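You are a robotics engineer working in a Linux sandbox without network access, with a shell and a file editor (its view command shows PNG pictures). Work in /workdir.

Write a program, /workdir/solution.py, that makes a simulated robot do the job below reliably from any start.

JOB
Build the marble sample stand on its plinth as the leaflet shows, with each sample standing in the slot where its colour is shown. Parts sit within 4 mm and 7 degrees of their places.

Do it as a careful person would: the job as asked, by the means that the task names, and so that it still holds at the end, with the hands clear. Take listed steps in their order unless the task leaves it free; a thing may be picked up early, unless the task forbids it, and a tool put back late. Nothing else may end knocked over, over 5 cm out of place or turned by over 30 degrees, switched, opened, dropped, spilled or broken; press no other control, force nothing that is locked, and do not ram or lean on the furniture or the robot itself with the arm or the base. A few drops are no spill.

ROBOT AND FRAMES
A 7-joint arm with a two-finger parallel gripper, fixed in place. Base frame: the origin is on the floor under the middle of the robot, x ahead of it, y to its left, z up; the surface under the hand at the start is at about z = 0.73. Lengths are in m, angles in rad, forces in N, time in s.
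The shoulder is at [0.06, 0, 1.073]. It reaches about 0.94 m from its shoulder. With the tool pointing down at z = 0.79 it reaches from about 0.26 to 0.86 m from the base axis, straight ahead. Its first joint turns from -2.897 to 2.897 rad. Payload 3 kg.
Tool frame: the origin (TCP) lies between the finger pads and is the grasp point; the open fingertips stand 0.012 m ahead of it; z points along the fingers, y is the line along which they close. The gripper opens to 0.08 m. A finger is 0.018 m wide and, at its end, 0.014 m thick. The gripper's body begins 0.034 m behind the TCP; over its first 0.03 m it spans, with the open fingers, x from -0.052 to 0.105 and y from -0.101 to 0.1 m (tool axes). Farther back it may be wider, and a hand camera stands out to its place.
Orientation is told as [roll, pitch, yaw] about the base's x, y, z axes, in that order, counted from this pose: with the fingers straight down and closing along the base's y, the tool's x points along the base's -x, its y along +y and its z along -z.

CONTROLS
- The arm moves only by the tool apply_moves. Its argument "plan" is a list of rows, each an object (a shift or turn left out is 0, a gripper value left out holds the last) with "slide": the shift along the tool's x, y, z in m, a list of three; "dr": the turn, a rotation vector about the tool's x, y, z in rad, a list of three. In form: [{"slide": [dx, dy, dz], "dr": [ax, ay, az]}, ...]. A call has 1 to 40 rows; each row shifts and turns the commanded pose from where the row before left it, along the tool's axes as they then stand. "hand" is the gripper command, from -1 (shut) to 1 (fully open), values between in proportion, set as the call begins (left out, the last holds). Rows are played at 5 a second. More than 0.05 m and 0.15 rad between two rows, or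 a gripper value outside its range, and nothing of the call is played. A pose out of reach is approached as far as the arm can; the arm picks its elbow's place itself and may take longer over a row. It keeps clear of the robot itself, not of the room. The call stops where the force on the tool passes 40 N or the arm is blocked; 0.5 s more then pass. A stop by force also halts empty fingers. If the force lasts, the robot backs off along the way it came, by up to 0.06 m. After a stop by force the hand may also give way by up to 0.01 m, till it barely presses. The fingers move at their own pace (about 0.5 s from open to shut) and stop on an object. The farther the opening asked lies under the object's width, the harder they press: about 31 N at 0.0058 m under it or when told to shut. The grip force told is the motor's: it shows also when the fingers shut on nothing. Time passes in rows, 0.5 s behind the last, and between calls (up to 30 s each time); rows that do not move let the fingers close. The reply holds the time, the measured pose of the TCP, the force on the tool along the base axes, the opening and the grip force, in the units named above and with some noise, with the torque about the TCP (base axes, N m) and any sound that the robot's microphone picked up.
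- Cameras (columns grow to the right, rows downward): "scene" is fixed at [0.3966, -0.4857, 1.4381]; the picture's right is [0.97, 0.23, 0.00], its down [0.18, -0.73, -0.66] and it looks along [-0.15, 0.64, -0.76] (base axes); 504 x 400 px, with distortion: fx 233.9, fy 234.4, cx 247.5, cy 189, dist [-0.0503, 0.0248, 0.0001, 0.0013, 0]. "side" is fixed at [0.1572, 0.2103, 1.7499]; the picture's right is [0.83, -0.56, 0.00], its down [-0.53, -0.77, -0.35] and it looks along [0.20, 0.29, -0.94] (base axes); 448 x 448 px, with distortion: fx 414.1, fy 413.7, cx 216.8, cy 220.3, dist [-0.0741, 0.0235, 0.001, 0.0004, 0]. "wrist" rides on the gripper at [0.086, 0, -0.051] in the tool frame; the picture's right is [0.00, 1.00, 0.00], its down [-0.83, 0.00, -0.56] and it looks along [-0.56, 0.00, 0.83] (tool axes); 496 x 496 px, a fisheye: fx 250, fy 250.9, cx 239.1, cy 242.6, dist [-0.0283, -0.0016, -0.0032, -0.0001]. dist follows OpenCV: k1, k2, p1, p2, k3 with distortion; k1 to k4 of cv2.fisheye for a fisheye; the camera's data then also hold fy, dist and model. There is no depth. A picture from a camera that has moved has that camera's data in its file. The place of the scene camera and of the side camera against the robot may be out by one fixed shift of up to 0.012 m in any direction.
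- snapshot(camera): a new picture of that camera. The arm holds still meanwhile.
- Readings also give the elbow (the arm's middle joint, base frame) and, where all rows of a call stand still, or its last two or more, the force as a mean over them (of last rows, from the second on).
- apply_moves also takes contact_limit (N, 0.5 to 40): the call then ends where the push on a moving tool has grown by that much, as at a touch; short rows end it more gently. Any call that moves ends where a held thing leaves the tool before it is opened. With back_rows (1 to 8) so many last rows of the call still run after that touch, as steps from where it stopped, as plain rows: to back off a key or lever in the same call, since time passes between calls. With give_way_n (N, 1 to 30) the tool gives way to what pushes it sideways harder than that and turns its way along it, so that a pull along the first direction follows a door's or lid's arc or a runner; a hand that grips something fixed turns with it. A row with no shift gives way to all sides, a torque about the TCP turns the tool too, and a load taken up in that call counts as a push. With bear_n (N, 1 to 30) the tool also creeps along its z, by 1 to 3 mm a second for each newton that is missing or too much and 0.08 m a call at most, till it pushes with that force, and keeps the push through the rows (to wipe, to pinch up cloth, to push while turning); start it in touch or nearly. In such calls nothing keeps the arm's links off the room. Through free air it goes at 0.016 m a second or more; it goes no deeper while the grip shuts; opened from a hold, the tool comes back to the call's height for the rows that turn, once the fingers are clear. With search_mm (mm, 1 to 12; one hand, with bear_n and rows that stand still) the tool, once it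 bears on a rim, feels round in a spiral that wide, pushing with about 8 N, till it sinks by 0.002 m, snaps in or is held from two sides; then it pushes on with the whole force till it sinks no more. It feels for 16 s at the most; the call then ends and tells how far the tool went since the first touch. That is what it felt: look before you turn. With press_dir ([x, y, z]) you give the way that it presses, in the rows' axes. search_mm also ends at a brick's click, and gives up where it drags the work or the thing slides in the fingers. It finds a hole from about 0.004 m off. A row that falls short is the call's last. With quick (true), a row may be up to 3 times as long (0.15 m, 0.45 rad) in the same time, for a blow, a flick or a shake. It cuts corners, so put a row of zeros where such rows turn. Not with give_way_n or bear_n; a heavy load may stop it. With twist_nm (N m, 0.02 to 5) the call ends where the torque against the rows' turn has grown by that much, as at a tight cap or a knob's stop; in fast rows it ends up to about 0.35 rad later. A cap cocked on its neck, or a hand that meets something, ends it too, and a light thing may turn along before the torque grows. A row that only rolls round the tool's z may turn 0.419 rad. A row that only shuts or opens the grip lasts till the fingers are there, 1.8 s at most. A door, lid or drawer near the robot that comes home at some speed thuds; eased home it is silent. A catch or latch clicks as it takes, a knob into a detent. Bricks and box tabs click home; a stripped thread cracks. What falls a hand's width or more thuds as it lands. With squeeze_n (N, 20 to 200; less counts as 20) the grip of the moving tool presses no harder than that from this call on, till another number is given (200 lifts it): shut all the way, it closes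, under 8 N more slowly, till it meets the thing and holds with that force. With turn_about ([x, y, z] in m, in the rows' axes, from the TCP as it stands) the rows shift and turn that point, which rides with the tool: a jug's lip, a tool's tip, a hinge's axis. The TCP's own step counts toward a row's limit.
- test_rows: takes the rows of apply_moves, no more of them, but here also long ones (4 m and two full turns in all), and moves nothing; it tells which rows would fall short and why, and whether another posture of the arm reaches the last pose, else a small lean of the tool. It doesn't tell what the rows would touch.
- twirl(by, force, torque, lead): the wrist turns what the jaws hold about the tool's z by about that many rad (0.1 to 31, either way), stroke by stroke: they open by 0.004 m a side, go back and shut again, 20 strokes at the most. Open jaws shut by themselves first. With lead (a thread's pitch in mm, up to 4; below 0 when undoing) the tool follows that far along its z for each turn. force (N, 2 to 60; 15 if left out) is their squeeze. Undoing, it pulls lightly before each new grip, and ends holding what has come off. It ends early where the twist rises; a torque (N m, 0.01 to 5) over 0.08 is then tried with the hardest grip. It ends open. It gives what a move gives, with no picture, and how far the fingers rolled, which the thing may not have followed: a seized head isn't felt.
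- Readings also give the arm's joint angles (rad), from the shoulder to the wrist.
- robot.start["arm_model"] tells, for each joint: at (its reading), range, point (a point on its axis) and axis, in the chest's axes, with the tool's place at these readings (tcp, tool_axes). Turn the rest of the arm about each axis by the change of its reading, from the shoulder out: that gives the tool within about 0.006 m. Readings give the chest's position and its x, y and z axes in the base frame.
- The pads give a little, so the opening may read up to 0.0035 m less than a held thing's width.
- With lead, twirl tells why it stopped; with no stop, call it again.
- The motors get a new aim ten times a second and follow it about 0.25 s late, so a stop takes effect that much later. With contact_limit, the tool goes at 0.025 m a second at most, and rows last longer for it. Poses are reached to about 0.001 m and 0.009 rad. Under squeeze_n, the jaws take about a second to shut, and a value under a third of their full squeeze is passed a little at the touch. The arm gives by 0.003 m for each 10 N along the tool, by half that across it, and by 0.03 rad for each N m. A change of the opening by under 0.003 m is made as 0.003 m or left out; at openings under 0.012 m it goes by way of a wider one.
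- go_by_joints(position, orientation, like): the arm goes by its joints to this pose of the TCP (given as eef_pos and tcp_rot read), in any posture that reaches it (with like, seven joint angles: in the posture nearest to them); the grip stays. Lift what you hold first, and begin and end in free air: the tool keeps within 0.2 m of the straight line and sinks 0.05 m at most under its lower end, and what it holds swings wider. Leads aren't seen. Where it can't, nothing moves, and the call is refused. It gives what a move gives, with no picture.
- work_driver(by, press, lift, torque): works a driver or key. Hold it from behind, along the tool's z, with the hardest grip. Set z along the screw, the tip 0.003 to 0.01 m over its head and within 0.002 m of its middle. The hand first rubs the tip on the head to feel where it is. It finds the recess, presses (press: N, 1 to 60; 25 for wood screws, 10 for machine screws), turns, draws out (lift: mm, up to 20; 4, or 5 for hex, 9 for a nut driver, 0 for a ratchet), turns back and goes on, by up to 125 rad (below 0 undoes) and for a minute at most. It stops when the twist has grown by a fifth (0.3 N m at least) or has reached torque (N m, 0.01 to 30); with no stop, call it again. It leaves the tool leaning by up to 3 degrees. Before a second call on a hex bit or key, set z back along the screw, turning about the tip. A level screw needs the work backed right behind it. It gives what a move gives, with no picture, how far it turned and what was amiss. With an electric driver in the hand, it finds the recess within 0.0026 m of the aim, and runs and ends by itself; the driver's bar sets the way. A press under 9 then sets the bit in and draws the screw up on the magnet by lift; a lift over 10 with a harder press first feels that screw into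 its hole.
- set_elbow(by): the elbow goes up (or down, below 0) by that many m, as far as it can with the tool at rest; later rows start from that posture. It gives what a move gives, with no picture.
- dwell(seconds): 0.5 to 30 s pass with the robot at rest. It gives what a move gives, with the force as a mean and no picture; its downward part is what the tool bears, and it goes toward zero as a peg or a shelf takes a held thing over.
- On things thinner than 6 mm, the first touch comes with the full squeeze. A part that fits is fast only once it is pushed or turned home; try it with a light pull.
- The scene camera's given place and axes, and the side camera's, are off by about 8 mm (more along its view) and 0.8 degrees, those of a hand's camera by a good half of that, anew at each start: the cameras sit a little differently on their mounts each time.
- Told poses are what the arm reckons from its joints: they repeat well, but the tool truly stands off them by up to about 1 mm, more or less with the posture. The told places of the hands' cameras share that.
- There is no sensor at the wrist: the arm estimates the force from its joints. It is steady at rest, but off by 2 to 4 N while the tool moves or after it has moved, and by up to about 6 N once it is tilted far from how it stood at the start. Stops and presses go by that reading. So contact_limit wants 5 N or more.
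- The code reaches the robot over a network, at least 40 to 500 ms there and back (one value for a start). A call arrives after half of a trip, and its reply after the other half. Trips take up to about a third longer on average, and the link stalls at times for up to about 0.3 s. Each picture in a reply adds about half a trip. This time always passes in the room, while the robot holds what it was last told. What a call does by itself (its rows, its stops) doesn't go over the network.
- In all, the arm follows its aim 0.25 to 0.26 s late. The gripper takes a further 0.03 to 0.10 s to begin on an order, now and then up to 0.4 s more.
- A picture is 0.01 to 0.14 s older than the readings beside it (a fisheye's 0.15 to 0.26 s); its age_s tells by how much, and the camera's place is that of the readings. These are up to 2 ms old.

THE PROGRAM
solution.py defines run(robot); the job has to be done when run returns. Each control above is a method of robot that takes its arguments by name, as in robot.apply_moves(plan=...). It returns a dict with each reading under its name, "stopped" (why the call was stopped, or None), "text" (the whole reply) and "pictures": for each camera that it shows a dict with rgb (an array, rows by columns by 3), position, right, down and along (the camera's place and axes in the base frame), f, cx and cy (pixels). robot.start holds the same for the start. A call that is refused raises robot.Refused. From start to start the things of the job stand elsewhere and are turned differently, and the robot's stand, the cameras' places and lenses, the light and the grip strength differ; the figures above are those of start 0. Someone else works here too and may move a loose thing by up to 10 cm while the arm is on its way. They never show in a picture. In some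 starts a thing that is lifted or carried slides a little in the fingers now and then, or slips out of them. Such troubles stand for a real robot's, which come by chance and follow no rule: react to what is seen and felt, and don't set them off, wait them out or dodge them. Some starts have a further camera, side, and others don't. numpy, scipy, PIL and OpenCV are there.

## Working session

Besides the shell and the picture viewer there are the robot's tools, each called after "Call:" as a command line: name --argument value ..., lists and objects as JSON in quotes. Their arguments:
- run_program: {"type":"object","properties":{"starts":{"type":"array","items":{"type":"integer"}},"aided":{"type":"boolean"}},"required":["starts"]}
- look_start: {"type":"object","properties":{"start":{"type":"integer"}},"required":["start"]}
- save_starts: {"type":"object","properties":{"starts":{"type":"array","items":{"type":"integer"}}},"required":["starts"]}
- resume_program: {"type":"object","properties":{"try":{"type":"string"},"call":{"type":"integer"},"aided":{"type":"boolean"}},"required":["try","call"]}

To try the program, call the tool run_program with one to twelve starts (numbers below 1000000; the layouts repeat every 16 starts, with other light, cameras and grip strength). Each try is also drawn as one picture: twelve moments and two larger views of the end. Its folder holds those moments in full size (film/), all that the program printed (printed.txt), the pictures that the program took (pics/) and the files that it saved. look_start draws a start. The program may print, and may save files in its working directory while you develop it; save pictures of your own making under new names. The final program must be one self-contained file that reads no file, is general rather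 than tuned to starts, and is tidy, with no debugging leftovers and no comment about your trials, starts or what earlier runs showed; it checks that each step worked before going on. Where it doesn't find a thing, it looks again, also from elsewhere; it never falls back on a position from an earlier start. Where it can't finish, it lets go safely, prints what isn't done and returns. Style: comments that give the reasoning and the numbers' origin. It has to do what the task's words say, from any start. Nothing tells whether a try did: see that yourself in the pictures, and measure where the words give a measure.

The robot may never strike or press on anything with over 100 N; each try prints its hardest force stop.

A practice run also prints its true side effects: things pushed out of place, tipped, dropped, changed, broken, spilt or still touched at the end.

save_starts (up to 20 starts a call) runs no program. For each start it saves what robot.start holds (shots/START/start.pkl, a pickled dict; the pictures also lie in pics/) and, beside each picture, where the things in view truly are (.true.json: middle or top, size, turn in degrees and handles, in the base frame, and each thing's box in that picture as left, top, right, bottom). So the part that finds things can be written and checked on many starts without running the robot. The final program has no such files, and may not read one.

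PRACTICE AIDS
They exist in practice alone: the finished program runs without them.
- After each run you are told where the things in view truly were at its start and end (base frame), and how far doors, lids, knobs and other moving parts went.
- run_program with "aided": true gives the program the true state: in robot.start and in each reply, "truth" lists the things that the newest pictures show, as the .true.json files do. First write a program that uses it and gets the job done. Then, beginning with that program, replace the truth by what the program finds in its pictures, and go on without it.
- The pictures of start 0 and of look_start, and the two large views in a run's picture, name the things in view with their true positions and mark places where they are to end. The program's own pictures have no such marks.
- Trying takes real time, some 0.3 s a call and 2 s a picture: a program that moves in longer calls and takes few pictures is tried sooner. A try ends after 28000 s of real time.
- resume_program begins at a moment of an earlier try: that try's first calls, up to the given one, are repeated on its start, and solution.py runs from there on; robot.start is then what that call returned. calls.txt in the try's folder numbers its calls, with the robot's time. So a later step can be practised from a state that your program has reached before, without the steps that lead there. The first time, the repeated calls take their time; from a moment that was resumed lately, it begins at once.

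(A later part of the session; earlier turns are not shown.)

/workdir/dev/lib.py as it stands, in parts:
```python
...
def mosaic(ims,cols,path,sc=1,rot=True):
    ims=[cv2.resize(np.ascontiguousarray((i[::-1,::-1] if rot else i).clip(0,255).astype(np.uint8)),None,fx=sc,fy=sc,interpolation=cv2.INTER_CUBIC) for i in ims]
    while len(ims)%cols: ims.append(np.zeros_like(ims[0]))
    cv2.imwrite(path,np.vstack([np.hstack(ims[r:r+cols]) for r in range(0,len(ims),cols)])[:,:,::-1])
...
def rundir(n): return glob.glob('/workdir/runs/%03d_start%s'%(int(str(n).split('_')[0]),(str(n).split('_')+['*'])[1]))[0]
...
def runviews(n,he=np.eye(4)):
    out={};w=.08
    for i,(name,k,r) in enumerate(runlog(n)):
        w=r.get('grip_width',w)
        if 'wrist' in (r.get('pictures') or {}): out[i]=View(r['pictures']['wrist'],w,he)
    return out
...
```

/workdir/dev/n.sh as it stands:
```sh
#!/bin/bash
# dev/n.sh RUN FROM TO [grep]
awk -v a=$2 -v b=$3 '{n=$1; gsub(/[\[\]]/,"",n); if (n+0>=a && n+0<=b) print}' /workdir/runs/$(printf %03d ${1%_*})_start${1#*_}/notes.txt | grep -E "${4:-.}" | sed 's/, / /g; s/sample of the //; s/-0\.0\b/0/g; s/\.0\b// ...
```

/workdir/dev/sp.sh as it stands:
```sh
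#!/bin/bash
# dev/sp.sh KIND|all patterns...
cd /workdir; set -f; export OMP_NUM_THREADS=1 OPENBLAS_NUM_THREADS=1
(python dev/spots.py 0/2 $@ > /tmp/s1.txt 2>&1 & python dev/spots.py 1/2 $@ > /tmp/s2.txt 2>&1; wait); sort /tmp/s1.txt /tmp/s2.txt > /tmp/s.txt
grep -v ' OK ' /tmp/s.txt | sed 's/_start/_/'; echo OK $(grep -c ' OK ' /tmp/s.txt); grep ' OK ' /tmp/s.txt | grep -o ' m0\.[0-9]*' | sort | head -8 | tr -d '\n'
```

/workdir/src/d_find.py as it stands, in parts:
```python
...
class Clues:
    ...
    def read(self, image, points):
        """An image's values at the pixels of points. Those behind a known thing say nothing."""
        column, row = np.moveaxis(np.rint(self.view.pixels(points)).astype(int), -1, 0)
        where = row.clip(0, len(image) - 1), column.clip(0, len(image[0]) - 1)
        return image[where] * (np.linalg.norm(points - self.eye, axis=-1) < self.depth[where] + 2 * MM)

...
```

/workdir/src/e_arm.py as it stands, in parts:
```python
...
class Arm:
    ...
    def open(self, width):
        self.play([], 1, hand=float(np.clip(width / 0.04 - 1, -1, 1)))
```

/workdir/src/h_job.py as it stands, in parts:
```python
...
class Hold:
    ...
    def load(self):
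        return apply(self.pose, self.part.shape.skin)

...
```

Call:
run_program --starts '[122,123,124,125,126,127,128,129]' --aided true

```text
start 122: the program ran to its end; ended at 822 s after 428 calls; force stops 0; side effects: none; picture: runs/022_start122/film.png
truly, at the start (base frame, m): stepped cheek middle [0.743, 0.498, 0.823], turned -39.0 degrees; stepped cheek middle [0.794, 0.456, 0.823], turned -39.0 degrees; slotted rail middle [0.596, 0.155, 0.742], turned -36.0 degrees; slotted rail middle [0.718, 0.197, 0.742], turned -24.0 degrees; header sign middle [0.328, 0.622, 0.759], turned -40.0 degrees; black marble sample middle [0.254, 0.534, 0.761], turned -40.0 degrees; yellow marble sample middle [0.352, 0.524, 0.761], turned -40.0 degrees; green marble sample middle [0.226, 0.629, 0.761], turned -40.0 degrees; red marble sample middle [0.289, 0.576, 0.761], turned -40.0 degrees; white marble sample middle [0.281, 0.439, 0.761], turned -40.0 degrees; blue marble sample middle [0.218, 0.492, 0.761], turned -40.0 degrees; brown marble sample middle [0.317, 0.482, 0.761], turned -40.0 degrees; pink marble sample middle [0.156, 0.545, 0.761], turned -40.0 degrees; grey marble sample middle [0.191, 0.587, 0.761], turned -40.0 degrees; sample holder middle [0.273, 0.557, 0.739], turned -40.0 degrees; white marble tile middle [0.117, 0.707, 0.737], turned -49.0 degrees
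truly, at the end (base frame, m): stepped cheek middle [0.505, 0.51, 0.823], turned -45.0 degrees; stepped cheek middle [0.652, 0.363, 0.823], turned -45.0 degrees; slotted rail middle [0.556, 0.414, 0.782], turned -45.0 degrees; slotted rail middle [0.588, 0.447, 0.824], turned -45.0 degrees; header sign middle [0.612, 0.469, 0.903], turned -45.0 degrees; black marble sample middle [0.479, 0.426, 0.765], turned -45.0 degrees; yellow marble sample middle [0.523, 0.382, 0.765], turned -45.0 degrees; green marble sample middle [0.567, 0.337, 0.765], turned -45.0 degrees; red marble sample middle [0.513, 0.457, 0.807], turned -45.0 degrees; white marble sample middle [0.556, 0.414, 0.807], turned -45.0 degrees; blue marble sample middle [0.39, 0.44, 0.736], turned -157.0 degrees; brown marble sample middle [0.544, 0.49, 0.849], turned -45.0 degrees; pink marble sample middle [0.588, 0.446, 0.849], turned -45.0 degrees; grey marble sample middle [0.632, 0.403, 0.849], turned -35.0 degrees; stand plinth middle [0.564, 0.423, 0.741], turned -45.0 degrees; leaflet middle [0.577, 0.72, 0.863], turned -43.0 degrees
The left sample of the front row: the arm was stopped on its way (dev drop: the held thing left the tool).
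The right sample of the middle row: the arm was stopped on its way (dev drop: the held thing left the tool).
The right sample of the middle row: there is no room to grip it.
The right sample of the middle row: there is no room to grip it.
The left sample of the back row: the arm was stopped on its way (dev drop: the held thing left the tool).
The right sample of the back row: the arm was stopped on its way (dev drop: the held thing left the tool).
The right sample of the middle row: there is no room to grip it.
The right sample of the middle row: there is no room to grip it.
The right sample of the middle row: there is no room to grip it.
The right sample of the middle row: there is no room to grip it.
Stopped, since not all of the parts could be put in. Not in place: right sample of the middle row.

start 123: the program ran to its end; ended at 2765 s after 870 calls; force stops 0; side effects: none; picture: runs/022_start123/film.png
truly, at the start (base frame, m): stepped cheek middle [0.711, -0.099, 0.823], turned -69.0 degrees; stepped cheek middle [0.734, -0.161, 0.823], turned -69.0 degrees; slotted rail middle [0.429, -0.009, 0.742], turned 63.0 degrees; slotted rail middle [0.56, -0.162, 0.742], turned 95.0 degrees; header sign middle [0.647, 0.412, 0.759], turned -81.0 degrees; black marble sample middle [0.534, 0.394, 0.761], turned -81.0 degrees; yellow marble sample middle [0.601, 0.321, 0.761], turned -81.0 degrees; green marble sample middle [0.575, 0.483, 0.761], turned -81.0 degrees; red marble sample middle [0.588, 0.402, 0.761], turned -81.0 degrees; white marble sample middle [0.492, 0.304, 0.761], turned -81.0 degrees; blue marble sample middle [0.479, 0.385, 0.761], turned -81.0 degrees; brown marble sample middle [0.546, 0.313, 0.761], turned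 -81.0 degrees; pink marble sample middle [0.466, 0.466, 0.761], turned -81.0 degrees; grey marble sample middle [0.521, 0.475, 0.761], turned -81.0 degrees; stand plinth middle [0.648, 0.1, 0.741], turned -90.0 degrees; cheek holder middle [0.723, -0.13, 0.742], turned -69.0 degrees
truly, at the end (base frame, m): stepped cheek middle [0.668, 0.204, 0.823], turned -90.0 degrees; stepped cheek middle [0.668, -0.004, 0.823], turned -90.0 degrees; slotted rail middle [0.635, 0.099, 0.782], turned 90.0 degrees; slotted rail middle [0.681, 0.1, 0.824], turned 90.0 degrees; header sign middle [0.715, 0.1, 0.903], turned -90.0 degrees; black marble sample middle [0.59, 0.162, 0.765], turned -90.0 degrees; yellow marble sample middle [0.59, 0.1, 0.765], turned -90.0 degrees; green marble sample middle [0.589, 0.038, 0.765], turned -90.0 degrees; red marble sample middle [0.635, 0.161, 0.807], turned -90.0 degrees; white marble sample middle [0.635, 0.099, 0.807], turned -90.0 degrees; blue marble sample middle [0.635, 0.037, 0.807], turned -90.0 degrees; brown marble sample middle [0.658, 0.166, 0.777], turned 164.0 degrees; pink marble sample middle [0.681, 0.1, 0.849], turned -90.0 degrees; grey marble sample middle [0.681, 0.038, 0.849], turned -138.0 degrees; stand plinth middle [0.648, 0.1, 0.741], turned -90.0 degrees; cheek holder middle [0.723, -0.13, 0.742], turned -69.0 degrees
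The left sample of the front row: the arm was stopped on its way (dev drop: the held thing left the tool).
The right sample of the front row: the arm was stopped on its way (dev drop: the held thing left the tool).
The centre sample of the front row: the arm was stopped on its way (dev drop: the held thing left the tool).
The right sample of the middle row: the arm was stopped on its way (dev drop: the held thing left the tool).
The centre sample of the middle row: the arm was stopped on its way (dev drop: the held thing left the tool).
The left sample of the back row: the arm was stopped on its way (dev drop: the held thing left the tool).
The left sample of the back row: it can't be found.
The left sample of the back row: it can't be found.
The right sample of the back row: the arm was stopped on its way (dev drop: the held thing left the tool).
The right sample of the back row: the arm fell short of its aim.
The left sample of the back row: it can't be found.
The left sample of the back row: it can't be found.
The left sample of the back row: it can't be found.
The left sample of the back row: it can't be found.
Stopped, since not all of the parts could be put in. Not in place: left sample of the back row.

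start 124: the program ran to its end; ended at 933 s after 473 calls; force stops 0; side effects: none; picture: runs/022_start124/film.png
truly, at the start (base frame, m): stepped cheek middle [0.642, 0.513, 0.823], turned -63.0 degrees; stepped cheek middle [0.672, 0.455, 0.823], turned -63.0 degrees; slotted rail middle [0.29, 0.353, 0.742], turned -105.0 degrees; slotted rail middle [0.581, 0.317, 0.742], turned -60.0 degrees; header sign middle [0.241, 0.792, 0.759], turned -39.0 degrees; black marble sample middle [0.169, 0.703, 0.761], turned -39.0 degrees; yellow marble sample middle [0.267, 0.694, 0.761], turned -39.0 degrees; green marble sample middle [0.14, 0.797, 0.761], turned -39.0 degrees; red marble sample middle [0.203, 0.745, 0.761], turned -39.0 degrees; white marble sample middle [0.198, 0.608, 0.761], turned -39.0 degrees; blue marble sample middle [0.134, 0.66, 0.761], turned -39.0 degrees; brown marble sample middle [0.232, 0.651, 0.761], turned -39.0 degrees; pink marble sample middle [0.07, 0.712, 0.761], turned -39.0 degrees; grey marble sample middle [0.105, 0.754, 0.761], turned -39.0 degrees
truly, at the end (base frame, m): stepped cheek middle [0.363, 0.652, 0.823], turned -45.0 degrees; stepped cheek middle [0.51, 0.505, 0.823], turned -45.0 degrees; slotted rail middle [0.413, 0.555, 0.782], turned -45.0 degrees; slotted rail middle [0.446, 0.588, 0.824], turned -45.0 degrees; header sign middle [0.469, 0.611, 0.903], turned -45.0 degrees; black marble sample middle [0.338, 0.567, 0.765], turned 50.0 degrees; yellow marble sample middle [0.382, 0.523, 0.765], turned 50.0 degrees; green marble sample middle [0.425, 0.479, 0.765], turned -45.0 degrees; red marble sample middle [0.369, 0.599, 0.807], turned 135.0 degrees; white marble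 sample middle [0.414, 0.556, 0.807], turned -45.0 degrees; blue marble sample middle [0.457, 0.511, 0.807], turned -46.0 degrees; brown marble sample middle [0.402, 0.631, 0.849], turned -45.0 degrees; pink marble sample middle [0.446, 0.588, 0.849], turned -45.0 degrees; grey marble sample middle [0.49, 0.545, 0.849], turned -45.0 degrees; stand plinth middle [0.423, 0.564, 0.741], turned -45.0 degrees; sample holder middle [0.188, 0.726, 0.739], turned -39.0 degrees
The left sample of the front row: the arm was stopped on its way (dev drop: the held thing left the tool).
The right sample of the front row: the arm was stopped on its way (dev drop: the held thing left the tool).
The centre sample of the front row: the arm was stopped on its way (dev drop: the held thing left the tool).
The left sample of the middle row: the arm was stopped on its way (dev drop: the held thing left the tool).
The right sample of the middle row: the arm was stopped on its way (dev drop: the held thing left the tool).
The stand is built, and every part was seen in its place.

start 125: the program ran to its end; ended at 1008 s after 523 calls; force stops 0; side effects: none; picture: runs/022_start125/film.png
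truly, at the start (base frame, m): stepped cheek middle [0.717, -0.321, 0.823], turned -92.0 degrees; stepped cheek middle [0.714, -0.386, 0.823], turned -92.0 degrees; slotted rail middle [0.486, -0.117, 0.742], turned 96.0 degrees; slotted rail middle [0.503, -0.38, 0.742], turned 104.0 degrees; header sign middle [0.717, 0.168, 0.759], turned -114.0 degrees; black marble sample middle [0.611, 0.214, 0.761], turned -114.0 degrees; yellow marble sample middle [0.629, 0.117, 0.761], turned -114.0 degrees; green marble sample middle [0.695, 0.267, 0.761], turned -114.0 degrees; red marble sample middle [0.662, 0.192, 0.761], turned -114.0 degrees; white marble sample middle [0.528, 0.161, 0.761], turned -114.0 degrees; blue marble sample middle [0.561, 0.236, 0.761], turned -114.0 degrees; brown marble sample middle [0.578, 0.139, 0.761], turned -114.0 degrees; pink marble sample middle [0.594, 0.311, 0.761], turned -114.0 degrees; grey marble sample middle [0.644, 0.289, 0.761], turned -114.0 degrees; white marble tile middle [0.532, 0.417, 0.737], turned -94.0 degrees; green marble tile middle [0.6, 0.419, 0.737], turned -95.0 degrees
truly, at the end (base frame, m): stepped cheek middle [0.667, 0.004, 0.823], turned -90.0 degrees; stepped cheek middle [0.667, -0.204, 0.823], turned -90.0 degrees; slotted rail middle [0.635, -0.1, 0.782], turned 90.0 degrees; slotted rail middle [0.681, -0.1, 0.824], turned 90.0 degrees; header sign middle [0.714, -0.1, 0.903], turned -90.0 degrees; black marble sample middle [0.59, -0.039, 0.765], turned -90.0 degrees; yellow marble sample middle [0.59, -0.1, 0.765], turned -90.0 degrees; green marble sample middle [0.59, -0.162, 0.765], turned -89.0 degrees; red marble sample middle [0.635, -0.037, 0.807], turned -89.0 degrees; white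 marble sample middle [0.635, -0.1, 0.807], turned -89.0 degrees; blue marble sample middle [0.636, -0.161, 0.807], turned -89.0 degrees; brown marble sample middle [0.681, -0.038, 0.849], turned -91.0 degrees; pink marble sample middle [0.681, -0.1, 0.849], turned -90.0 degrees; grey marble sample middle [0.681, -0.161, 0.849], turned -90.0 degrees; stand plinth middle [0.648, -0.1, 0.741], turned -90.0 degrees; sample holder middle [0.639, 0.201, 0.739], turned -114.0 degrees
The left sample of the front row: the arm was stopped on its way (dev drop: the held thing left the tool).
The left sample of the front row: it is not where it was.
The centre sample of the front row: the arm was stopped on its way (dev drop: the held thing left the tool).
The left sample of the middle row: the arm was stopped on its way (dev drop: the held thing left the tool).
The right sample of the middle row: the arm was stopped on its way (dev drop: the held thing left the tool).
The centre sample of the middle row: the arm was stopped on its way (dev drop: the held thing left the tool).
The left sample of the back row: it is not where it was.
The right sample of the back row: the arm was stopped on its way (dev drop: the held thing left the tool).
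The centre sample of the back row: the arm was stopped on its way (dev drop: the held thing left the tool).
The stand is built, and every part was seen in its place.

start 126: the program ran to its end; ended at 789 s after 447 calls; force stops 0; side effects: none; picture: runs/022_start126/film.png
truly, at the start (base frame, m): stepped cheek middle [0.776, 0.425, 0.823], turned -47.0 degrees; stepped cheek middle [0.821, 0.377, 0.823], turned -47.0 degrees; slotted rail middle [0.566, 0.067, 0.742], turned -27.0 degrees; slotted rail middle [0.776, 0.192, 0.742], turned -150.0 degrees; header sign middle [0.33, 0.664, 0.759], turned -59.0 degrees; black marble sample middle [0.232, 0.605, 0.761], turned -59.0 degrees; yellow marble sample middle [0.321, 0.563, 0.761], turned -59.0 degrees; green marble sample middle [0.237, 0.703, 0.761], turned -59.0 degrees; red marble sample middle [0.279, 0.633, 0.761], turned -59.0 degrees; white marble sample middle [0.227, 0.506, 0.761], turned -59.0 degrees; blue marble sample middle [0.185, 0.577, 0.761], turned -59.0 degrees; brown marble sample middle [0.274, 0.535, 0.761], turned -59.0 degrees; pink marble sample middle [0.142, 0.647, 0.761], turned -59.0 degrees; grey marble sample middle [0.19, 0.675, 0.761], turned -59.0 degrees; sample holder middle [0.257, 0.62, 0.739], turned -59.0 degrees; stand plinth middle [0.529, 0.458, 0.741], turned -45.0 degrees
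truly, at the end (base frame, m): stepped cheek middle [0.469, 0.546, 0.823], turned -45.0 degrees; stepped cheek middle [0.616, 0.398, 0.823], turned -45.0 degrees; slotted rail middle [0.52, 0.45, 0.782], turned -45.0 degrees; slotted rail middle [0.552, 0.482, 0.824], turned -45.0 degrees; header sign middle [0.576, 0.505, 0.903], turned -45.0 degrees; black marble sample middle [0.444, 0.461, 0.765], turned 47.0 degrees; yellow marble sample middle [0.487, 0.417, 0.765], turned -45.0 degrees; green marble sample middle [0.532, 0.373, 0.765], turned -45.0 degrees; red marble sample middle [0.475, 0.494, 0.807], turned -45.0 degrees; white marble sample middle [0.519, 0.45, 0.807], turned -45.0 degrees; blue marble sample middle [0.563, 0.406, 0.807], turned -138.0 degrees; brown marble sample middle [0.508, 0.525, 0.849], turned -45.0 degrees; pink marble sample middle [0.552, 0.481, 0.849], turned -45.0 degrees; grey marble sample middle [0.597, 0.437, 0.849], turned -45.0 degrees; stand plinth middle [0.529, 0.458, 0.741], turned -45.0 degrees; sample holder middle [0.257, 0.62, 0.739], turned -59.0 degrees
The left sample of the front row: the arm was stopped on its way (dev drop: the held thing left the tool).
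The right sample of the front row: the arm was stopped on its way (dev drop: the held thing left the tool).
The left sample of the middle row: the arm was stopped on its way (dev drop: the held thing left the tool).
The right sample of the middle row: the arm was stopped on its way (dev drop: the held thing left the tool).
The stand is built, and every part was seen in its place.

start 127: the program ran to its end; ended at 784 s after 425 calls; force stops 0; side effects: none; picture: runs/022_start127/film.png
truly, at the start (base frame, m): stepped cheek middle [0.615, 0.441, 0.823], turned -54.0 degrees; stepped cheek middle [0.654, 0.387, 0.823], turned -54.0 degrees; slotted rail middle [0.6, 0.284, 0.742], turned -48.0 degrees; slotted rail middle [0.444, 0.306, 0.742], turned 155.0 degrees; header sign middle [0.27, 0.831, 0.759], turned -37.0 degrees; black marble sample middle [0.201, 0.739, 0.761], turned -37.0 degrees; yellow marble sample middle [0.299, 0.733, 0.761], turned -37.0 degrees; green marble sample middle [0.169, 0.833, 0.761], turned -37.0 degrees; red marble sample middle [0.234, 0.783, 0.761], turned -37.0 degrees; white marble sample middle [0.233, 0.646, 0.761], turned -37.0 degrees; blue marble sample middle [0.167, 0.696, 0.761], turned -37.0 degrees; brown marble sample middle [0.266, 0.69, 0.761], turned -37.0 degrees; pink marble sample middle [0.102, 0.745, 0.761], turned -37.0 degrees; grey marble sample middle [0.135, 0.789, 0.761], turned -37.0 degrees
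truly, at the end (base frame, m): stepped cheek middle [0.364, 0.652, 0.823], turned -45.0 degrees; stepped cheek middle [0.51, 0.504, 0.823], turned -45.0 degrees; slotted rail middle [0.447, 0.588, 0.824], turned -45.0 degrees; slotted rail middle [0.414, 0.555, 0.782], turned 135.0 degrees; header sign middle [0.47, 0.611, 0.903], turned -45.0 degrees; black marble sample middle [0.338, 0.567, 0.765], turned -45.0 degrees; yellow marble sample middle [0.382, 0.523, 0.765], turned -45.0 degrees; green marble sample middle [0.426, 0.48, 0.765], turned -45.0 degrees; red marble sample middle [0.371, 0.598, 0.807], turned -46.0 degrees; white marble sample middle [0.414, 0.555, 0.807], turned -45.0 degrees; blue marble sample middle [0.459, 0.511, 0.807], turned -45.0 degrees; brown marble sample middle [0.267, 0.688, 0.761], turned -38.0 degrees; pink marble sample middle [0.102, 0.745, 0.761], turned -37.0 degrees; grey marble sample middle [0.135, 0.789, 0.761], turned -37.0 degrees; sample holder middle [0.219, 0.763, 0.739], turned -37.0 degrees; stand plinth middle [0.423, 0.564, 0.741], turned -45.0 degrees
The left sample of the front row: it does not come up.
The right sample of the front row: the arm was stopped on its way (dev drop: the held thing left the tool).
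The centre sample of the front row: the arm was stopped on its way (dev drop: the held thing left the tool).
The left sample of the middle row: the arm was stopped on its way (dev drop: the held thing left the tool).
The right sample of the middle row: the arm was stopped on its way (stopped in row 2: the held thing left the tool; the commanded pose is now the measured one).
The centre sample of the middle row: the arm was stopped on its way (dev drop: the held thing left the tool).
Stopped, since row 1 steps farther than a row can; nothing moved. Not in place: left sample of the back row, right sample of the back row, centre sample of the back row.

start 128: the program ran to its end; ended at 727 s after 392 calls; force stops 0; side effects: none; picture: runs/022_start128/film.png
truly, at the start (base frame, m): stepped cheek middle [0.668, 0.485, 0.823], turned -49.0 degrees; stepped cheek middle [0.712, 0.436, 0.823], turned -49.0 degrees; slotted rail middle [0.465, 0.214, 0.742], turned -176.0 degrees; slotted rail middle [0.603, 0.313, 0.742], turned -61.0 degrees; header sign middle [0.233, 0.802, 0.759], turned -54.0 degrees; black marble sample middle [0.141, 0.734, 0.761], turned -54.0 degrees; yellow marble sample middle [0.234, 0.701, 0.761], turned -54.0 degrees; green marble sample middle [0.136, 0.833, 0.761], turned -54.0 degrees; red marble sample middle [0.185, 0.767, 0.761], turned -54.0 degrees; white marble sample middle [0.145, 0.635, 0.761], turned -54.0 degrees; blue marble sample middle [0.096, 0.701, 0.761], turned -54.0 degrees; brown marble sample middle [0.189, 0.668, 0.761], turned -54.0 degrees; pink marble sample middle [0.048, 0.767, 0.761], turned -54.0 degrees; grey marble sample middle [0.092, 0.8, 0.761], turned -54.0 degrees
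truly, at the end (base frame, m): stepped cheek middle [0.363, 0.652, 0.823], turned -45.0 degrees; stepped cheek middle [0.511, 0.505, 0.823], turned -45.0 degrees; slotted rail middle [0.447, 0.588, 0.824], turned -45.0 degrees; slotted rail middle [0.414, 0.556, 0.782], turned -45.0 degrees; header sign middle [0.469, 0.612, 0.903], turned -45.0 degrees; black marble sample middle [0.338, 0.567, 0.765], turned -45.0 degrees; yellow marble sample middle [0.382, 0.523, 0.765], turned -45.0 degrees; green marble sample middle [0.425, 0.48, 0.765], turned -45.0 degrees; red marble sample middle [0.37, 0.599, 0.807], turned -45.0 degrees; white marble sample middle [0.414, 0.555, 0.807], turned -45.0 degrees; blue marble sample middle [0.458, 0.512, 0.807], turned -45.0 degrees; brown marble sample middle [0.403, 0.632, 0.849], turned -45.0 degrees; pink marble sample middle [0.446, 0.588, 0.849], turned -45.0 degrees; grey marble sample middle [0.49, 0.544, 0.849], turned -45.0 degrees; stand plinth middle [0.423, 0.564, 0.741], turned -45.0 degrees; sample holder middle [0.165, 0.752, 0.739], turned -54.0 degrees
The right sample of the front row: the arm was stopped on its way (dev drop: the held thing left the tool).
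The stand is built, and every part was seen in its place.

start 129: the program ran to its end; ended at 701 s after 420 calls; force stops 0; side effects: none; picture: runs/022_start129/film.png
truly, at the start (base frame, m): stepped cheek middle [0.727, -0.338, 0.823], turned -104.0 degrees; stepped cheek middle [0.711, -0.402, 0.823], turned -104.0 degrees; slotted rail middle [0.421, -0.282, 0.742], turned 169.0 degrees; slotted rail middle [0.605, -0.364, 0.742], turned -91.0 degrees; header sign middle [0.626, 0.186, 0.759], turned -97.0 degrees; black marble sample middle [0.511, 0.201, 0.761], turned -97.0 degrees; yellow marble sample middle [0.556, 0.113, 0.761], turned -97.0 degrees; green marble sample middle [0.576, 0.275, 0.761], turned -97.0 degrees; red marble sample middle [0.566, 0.194, 0.761], turned -97.0 degrees; white marble sample middle [0.447, 0.126, 0.761], turned -97.0 degrees; blue marble sample middle [0.457, 0.208, 0.761], turned -97.0 degrees; brown marble sample middle [0.501, 0.119, 0.761], turned -97.0 degrees; pink marble sample middle [0.467, 0.289, 0.761], turned -97.0 degrees; grey marble sample middle [0.522, 0.282, 0.761], turned -97.0 degrees; white marble tile middle [0.532, 0.417, 0.737], turned -94.0 degrees; sample holder middle [0.541, 0.197, 0.739], turned -97.0 degrees
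truly, at the end (base frame, m): stepped cheek middle [0.668, 0.004, 0.823], turned -90.0 degrees; stepped cheek middle [0.668, -0.204, 0.823], turned -90.0 degrees; slotted rail middle [0.636, -0.099, 0.782], turned -90.0 degrees; slotted rail middle [0.682, -0.1, 0.824], turned -90.0 degrees; header sign middle [0.715, -0.1, 0.903], turned -90.0 degrees; black marble sample middle [0.59, -0.038, 0.765], turned -90.0 degrees; yellow marble sample middle [0.59, -0.1, 0.765], turned -90.0 degrees; green marble sample middle [0.59, -0.162, 0.765], turned -90.0 degrees; red marble sample middle [0.636, -0.037, 0.807], turned 177.0 degrees; white marble sample middle [0.636, -0.099, 0.807], turned -90.0 degrees; blue marble sample middle [0.636, -0.161, 0.807], turned -89.0 degrees; brown marble sample middle [0.682, -0.038, 0.849], turned -179.0 degrees; pink marble sample middle [0.682, -0.1, 0.849], turned -90.0 degrees; grey marble sample middle [0.682, -0.163, 0.849], turned -90.0 degrees; stand plinth middle [0.648, -0.1, 0.741], turned -90.0 degrees; sample holder middle [0.541, 0.197, 0.739], turned -97.0 degrees
The left sample of the middle row: the arm was stopped on its way (dev drop: the held thing left the tool).
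The left sample of the middle row: the arm was stopped on its way (stopped in row 3: the held thing left the tool; the commanded pose is now the measured one).
The right sample of the middle row: the arm was stopped on its way (dev drop: the held thing left the tool).
The left sample of the back row: the arm was stopped on its way (dev drop: the held thing left the tool).
The right sample of the back row: the arm was stopped on its way (stopped in row 7: the held thing left the tool; the commanded pose is now the measured one).
The stand is built, and every part was seen in its place.
```

```bash
cd /workdir; python - <<'E'
exec(open('dev/lib.py').read())
L=pickle.load(open('runs/022_start127/log.pkl','rb'))
for i in range(len(L)-12,len(L)):
    n,k,r=L[i]; print(i,n,{a:(b if a!='plan' else len(b)) for a,b in k.items()},r.get('eef_pos'),r.get('tcp_rot'),(r.get('stopped') or '')[:80],r.get('joint angles'))
E
W=170 dev/n.sh 22_127 405 430 | grep -v refit | tail -12; for s in 122 123 124 125 126 127 128 129; do W=170 dev/n.sh 22_$s 0 9999 'cpu'; done
```

```text
413 snapshot {'camera': 'wrist'} None None  None
414 apply_moves {'plan': 1} [0.4135, 0.5548, 0.8905] [0.009, -0.021, 0.789]  [-1.351, -0.799, 2.213, 1.759, 0.775, 0.967, -0.239]
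415 apply_moves {'plan': 1, 'hand': 0.5} [0.4135, 0.5548, 0.8905] [0.009, -0.021, 0.789]  [-1.351, -0.799, 2.213, 1.759, 0.775, 0.967, -0.239]
416 apply_moves {'plan': 11} [0.2654, 0.6888, 0.8211] [0.005, -0.438, 0.92]  [-1.145, -0.972, 2.409, 1.728, 0.997, 0.368, -0.192]
417 snapshot {'camera': 'wrist'} None None  None
418 apply_moves {'plan': 11, 'contact_limit': 10} [0.2657, 0.6898, 0.7802] [-0.003, -0.442, 0.925]  [-1.187, -1.052, 2.463, 1.676, 1.037, 0.323, -0.209]
419 apply_moves {'plan': 3} [0.2652, 0.6886, 0.7813] [-0.007, -0.432, 0.925]  [-1.182, -1.049, 2.456, 1.679, 1.03, 0.335, -0.202]
420 apply_moves {'plan': 1, 'hand': -1.0} [0.2648, 0.6887, 0.7809] [-0.003, -0.431, 0.923]  [-1.196, -1.038, 2.475, 1.682, 1.007, 0.326, -0.194]
421 apply_moves {'plan': 8, 'contact_limit': 20} [0.2654, 0.6893, 0.8031] [-0.002, -0.436, 0.923]  [-1.171, -1.002, 2.442, 1.707, 0.991, 0.346, -0.185]
422 apply_moves {'plan': 2} [0.2651, 0.6895, 0.8313] [-0.002, -0.438, 0.924]  [-1.134, -0.956, 2.393, 1.735, 0.962, 0.382, -0.168]
423 snapshot {'camera': 'wrist'} None None  None
424 apply_moves {'plan': 8} [0.295, 0.6766, 0.9444] [0.002, -0.443, 0.896] stopped in row 5: the held thing left the tool; the commanded pose is now the me [-1.033, -0.791, 2.187, 1.805, 0.843, 0.532, -0.124]
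[410] follow plinth [0.21 -0.15 0.19 -0.12 -0.04 0.04] 0.65 0.63 580
[410] down centre middle row False [7.97 7.55 8.11 7.69] (0 0) [-1.2 -0.2 0]
[413] follow plinth [-0.16 0.1 -0.07 0.21 -0.04 -0.1] 0.65 0.59 704
[413] confirm centre middle row 0.83 0.99 [-0.51 0.22 -0.86]
[413] grip left back row 1 [0 0 44.68 19.61 -19.61 88.44] 0 0 [0.57 0.13 0.48] False
[417] follow rack [0.14 0.37 -0.12 -0.03 -0.22 -0.03] 0.58 0.57 170
[417] colour 0.23
[419] at grip [0.39 -0.37 -0.65 0.27 0.28 -0.02]
[420] closed 49.5 [-0.1 0.2 0.1]
[423] hold [0.89 -0.05 -0.25 0.04 0.12 0.02] 0.39 0.28 52 far [0.27 11.17 1.77] 0.72
[424] DROP left back row carry 47.94 8 [294.69 677.75 887.87 -1.08 0.54 -38.86]
[424] cpu 117.87
[428] cpu 127.88
[870] cpu 1088.1
[473] cpu 102.77
[523] cpu 163.25
[447] cpu 100.21
[424] cpu 117.87
[392] cpu 62.78
[420] cpu 90.8
```

```bash
cd /workdir && (dev/sp.sh sample 022 > /tmp/sp.out 2>&1 &) ; python - <<'E'
exec(open('dev/lib.py').read())
ims=[]
for run,name in (('22_122','right sample of the middle'),('22_123','left sample of the back')):
    V=runviews(run); S=pickle.load(open(rundir(run)+'/spots.pkl','rb'))
    s=[s for s in S if name in s['part']][0]
    print(run,s['i'],[v[0] for v in s['views']])
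    ims+=[V[v[0]].rgb for v in s['views']]
mosaic(ims,3,'pics/t.png',1.2)
E
```

```text
22_122 268 [264, 266, 268]
22_123 390 [386, 388, 390]
```

View /workdir/pics/t.png

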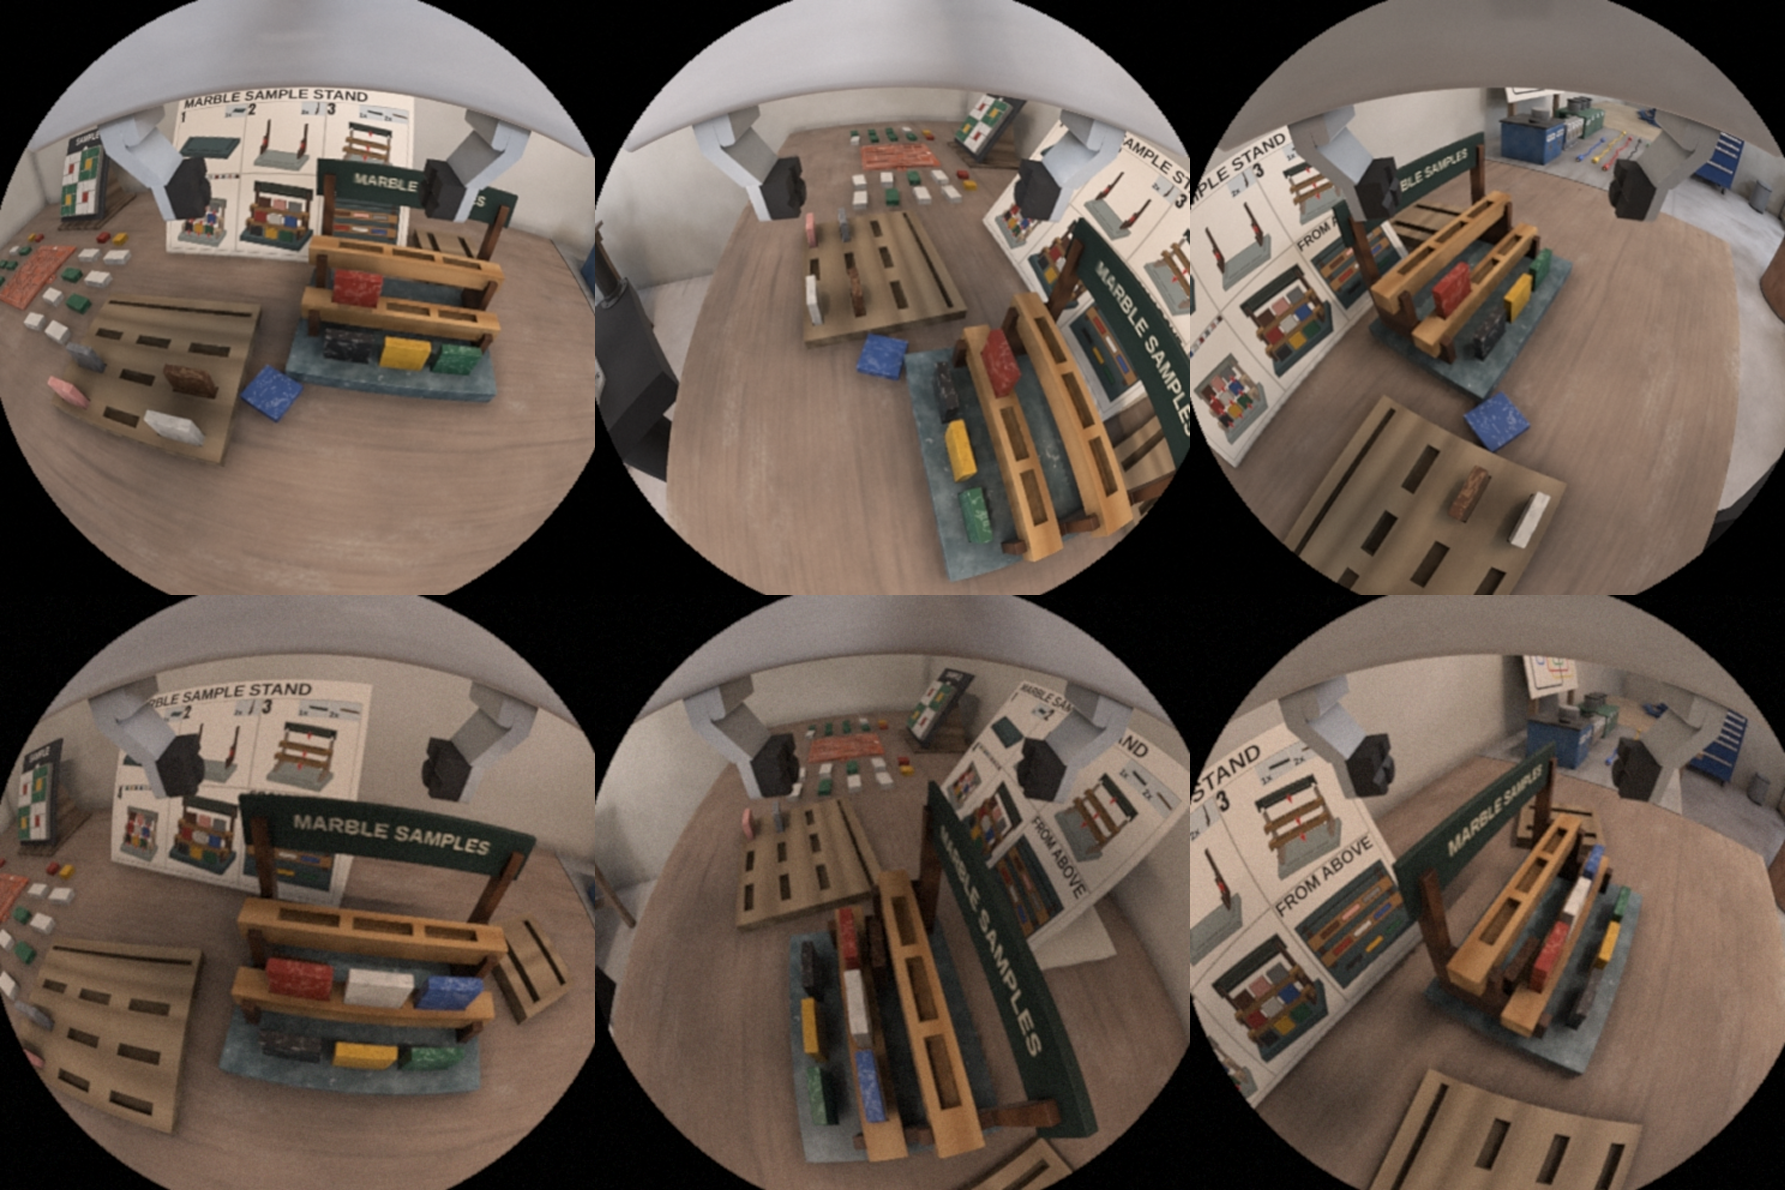

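```bash
cd /workdir && cat dev/fall_test.py | cut -c1-260; sleep 240; cat /tmp/sp.out | cut -c1-170
```

```text
# plans the recovery from random fallen poses, with no robot
import sys;args=sys.argv[1:];sys.argv=['x']
exec(open('/workdir/dev/plan_test.py').read().split("if __name__")[0])
note=lambda *a:None
import faulthandler;faulthandler.dump_traceback_later(int(os.environ.get("FT",9999)),exit=True)
rng=np.random.default_rng(int(args[0]))
for case in range(int(args[1])):
    i=int(rng.integers(16));k=int(rng.choice([0,1,2,3,4,5,7,9,12]) if len(args)<3 else rng.choice(eval(args[2])));j=world(i);b=j.bench
    for p in b.parts[:k]: p.pose=p.goal();p.base=b.plinth
    p=b.parts[k];m=p.middle();rests=RESTS[p.shape]
    r=int(rng.choice({CHEEK:[1,2],RAIL:[3,4,5],HEADER:[3,4],SAMPLE:[1,2]}[p.shape]))
    for t in range(3000):
        h=.73 if p.shape is not SAMPLE or rng.random()<.1 else .748
        pose=shift(*(m[:2]+rng.normal(0,.03+t*3e-5,2)),h)@turn(Z*(heading(p.pose)+rng.normal(0,.4)))@rests[r]
        pts=apply(pose,p.shape.core)
        if Space(b.standing(p),0).gap(pts)>1.5*MM and (h==.73 or Space(b.standing(p),0).gap(apply(pose,p.shape.centre[None]))<8*MM): break
    p.pose=pose;p.base=None;out=[];t=time.time();gap=Space(b.standing(p),0).gap(raised(pose,.002)[None,:3,3]*0+apply(raised(pose,.002),p.shape.skin))
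    try: carry(j,p,out)
    except Trouble as e: out.append('!! '+str(e))
    print(i,p.name[:12],'rest',r,'h%.3f gap %.0f'%(h,gap*1000),'%ds'%(time.time()-t),' '.join(out),flush=True)
022_123 222 sample 3 WRONG -1.0 m0.46 None tilt 1 None 7s
022_123 390 sample 3 MISS 32.1 m0.25 ('brown', [0.658, 0.166, 0.777], 180.0, 90) tilt 1 None 17s
022_123 398 sample 3 MISS 56.3 m0.25 ('brown', [0.658, 0.166, 0.777], 180.0, 90) tilt 50 None 17s
022_127 161 sample 3 WRONG 3.5 m0.39 ('black', [0.202, 0.739, 0.761], -37.0, 0) tilt 0 rack 17s
022_128 225 sample 3 WRONG -1.0 m0.54 None tilt 0 None 7s
OK 49
 m0.31 m0.31 m0.36 m0.36 m0.37 m0.39 m0.41 m0.42
```

```bash
cd /workdir && python - <<'E'
exec(open('dev/lib.py').read())
# posture statistics and natural moves of things
for d in sorted(glob.glob('runs/02[12]*')):
    L=pickle.load(open(d+'/log.pkl','rb'))
    q=np.array([r['joint angles'] for n,k,r in L if 'joint angles' in r]); el=np.array([r['elbow'] for n,k,r in L if 'elbow' in r])
    first=[i for i,(n,k,r) in enumerate(L) if 'joint angles' in r and abs(r['joint angles'][2])>1.3][:1]
    print(d[5:],'q3',q[:,2].min(),q[:,2].max(),'q2',q[:,1].min(),'q5',q[:,4].min(),q[:,4].max(),'elbow z',el[:,2].min(),first, sum(n=='go_by_joints' for n,k,r in L))
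E
```

```text
021_start112 q3 -0.415 2.555 q2 -0.815 q5 -1.454 1.487 elbow z 1.0689 [543] 0
021_start131 q3 -2.091 0.281 q2 -1.007 q5 -1.169 1.126 elbow z 1.118 [307] 2
021_start133 q3 -0.74 0.307 q2 -0.506 q5 -0.527 0.887 elbow z 1.2111 [] 0
021_start143 q3 -0.045 0.756 q2 -0.333 q5 -0.897 0.202 elbow z 1.0629 [] 0
022_start122 q3 -0.668 1.014 q2 -0.483 q5 -1.525 0.431 elbow z 1.1039 [] 0
022_start123 q3 -2.494 0.646 q2 -1.674 q5 -2.175 1.126 elbow z 1.0271 [397] 1
022_start124 q3 -0.445 1.107 q2 -0.62 q5 -0.984 0.396 elbow z 1.1079 [] 0
022_start125 q3 -2.363 0.515 q2 -0.344 q5 -0.396 1.389 elbow z 1.19 [345] 0
022_start126 q3 -0.531 2.606 q2 -1.047 q5 -1.089 1.138 elbow z 1.1189 [204] 0
022_start127 q3 -0.019 2.564 q2 -1.194 q5 -1.096 1.037 elbow z 1.0688 [275] 0
022_start128 q3 -0.447 2.667 q2 -1.286 q5 -1.717 0.899 elbow z 1.0641 [220] 0
022_start129 q3 -0.962 0.681 q2 -0.365 q5 -1.822 1.199 elbow z 1.1889 [] 0
```

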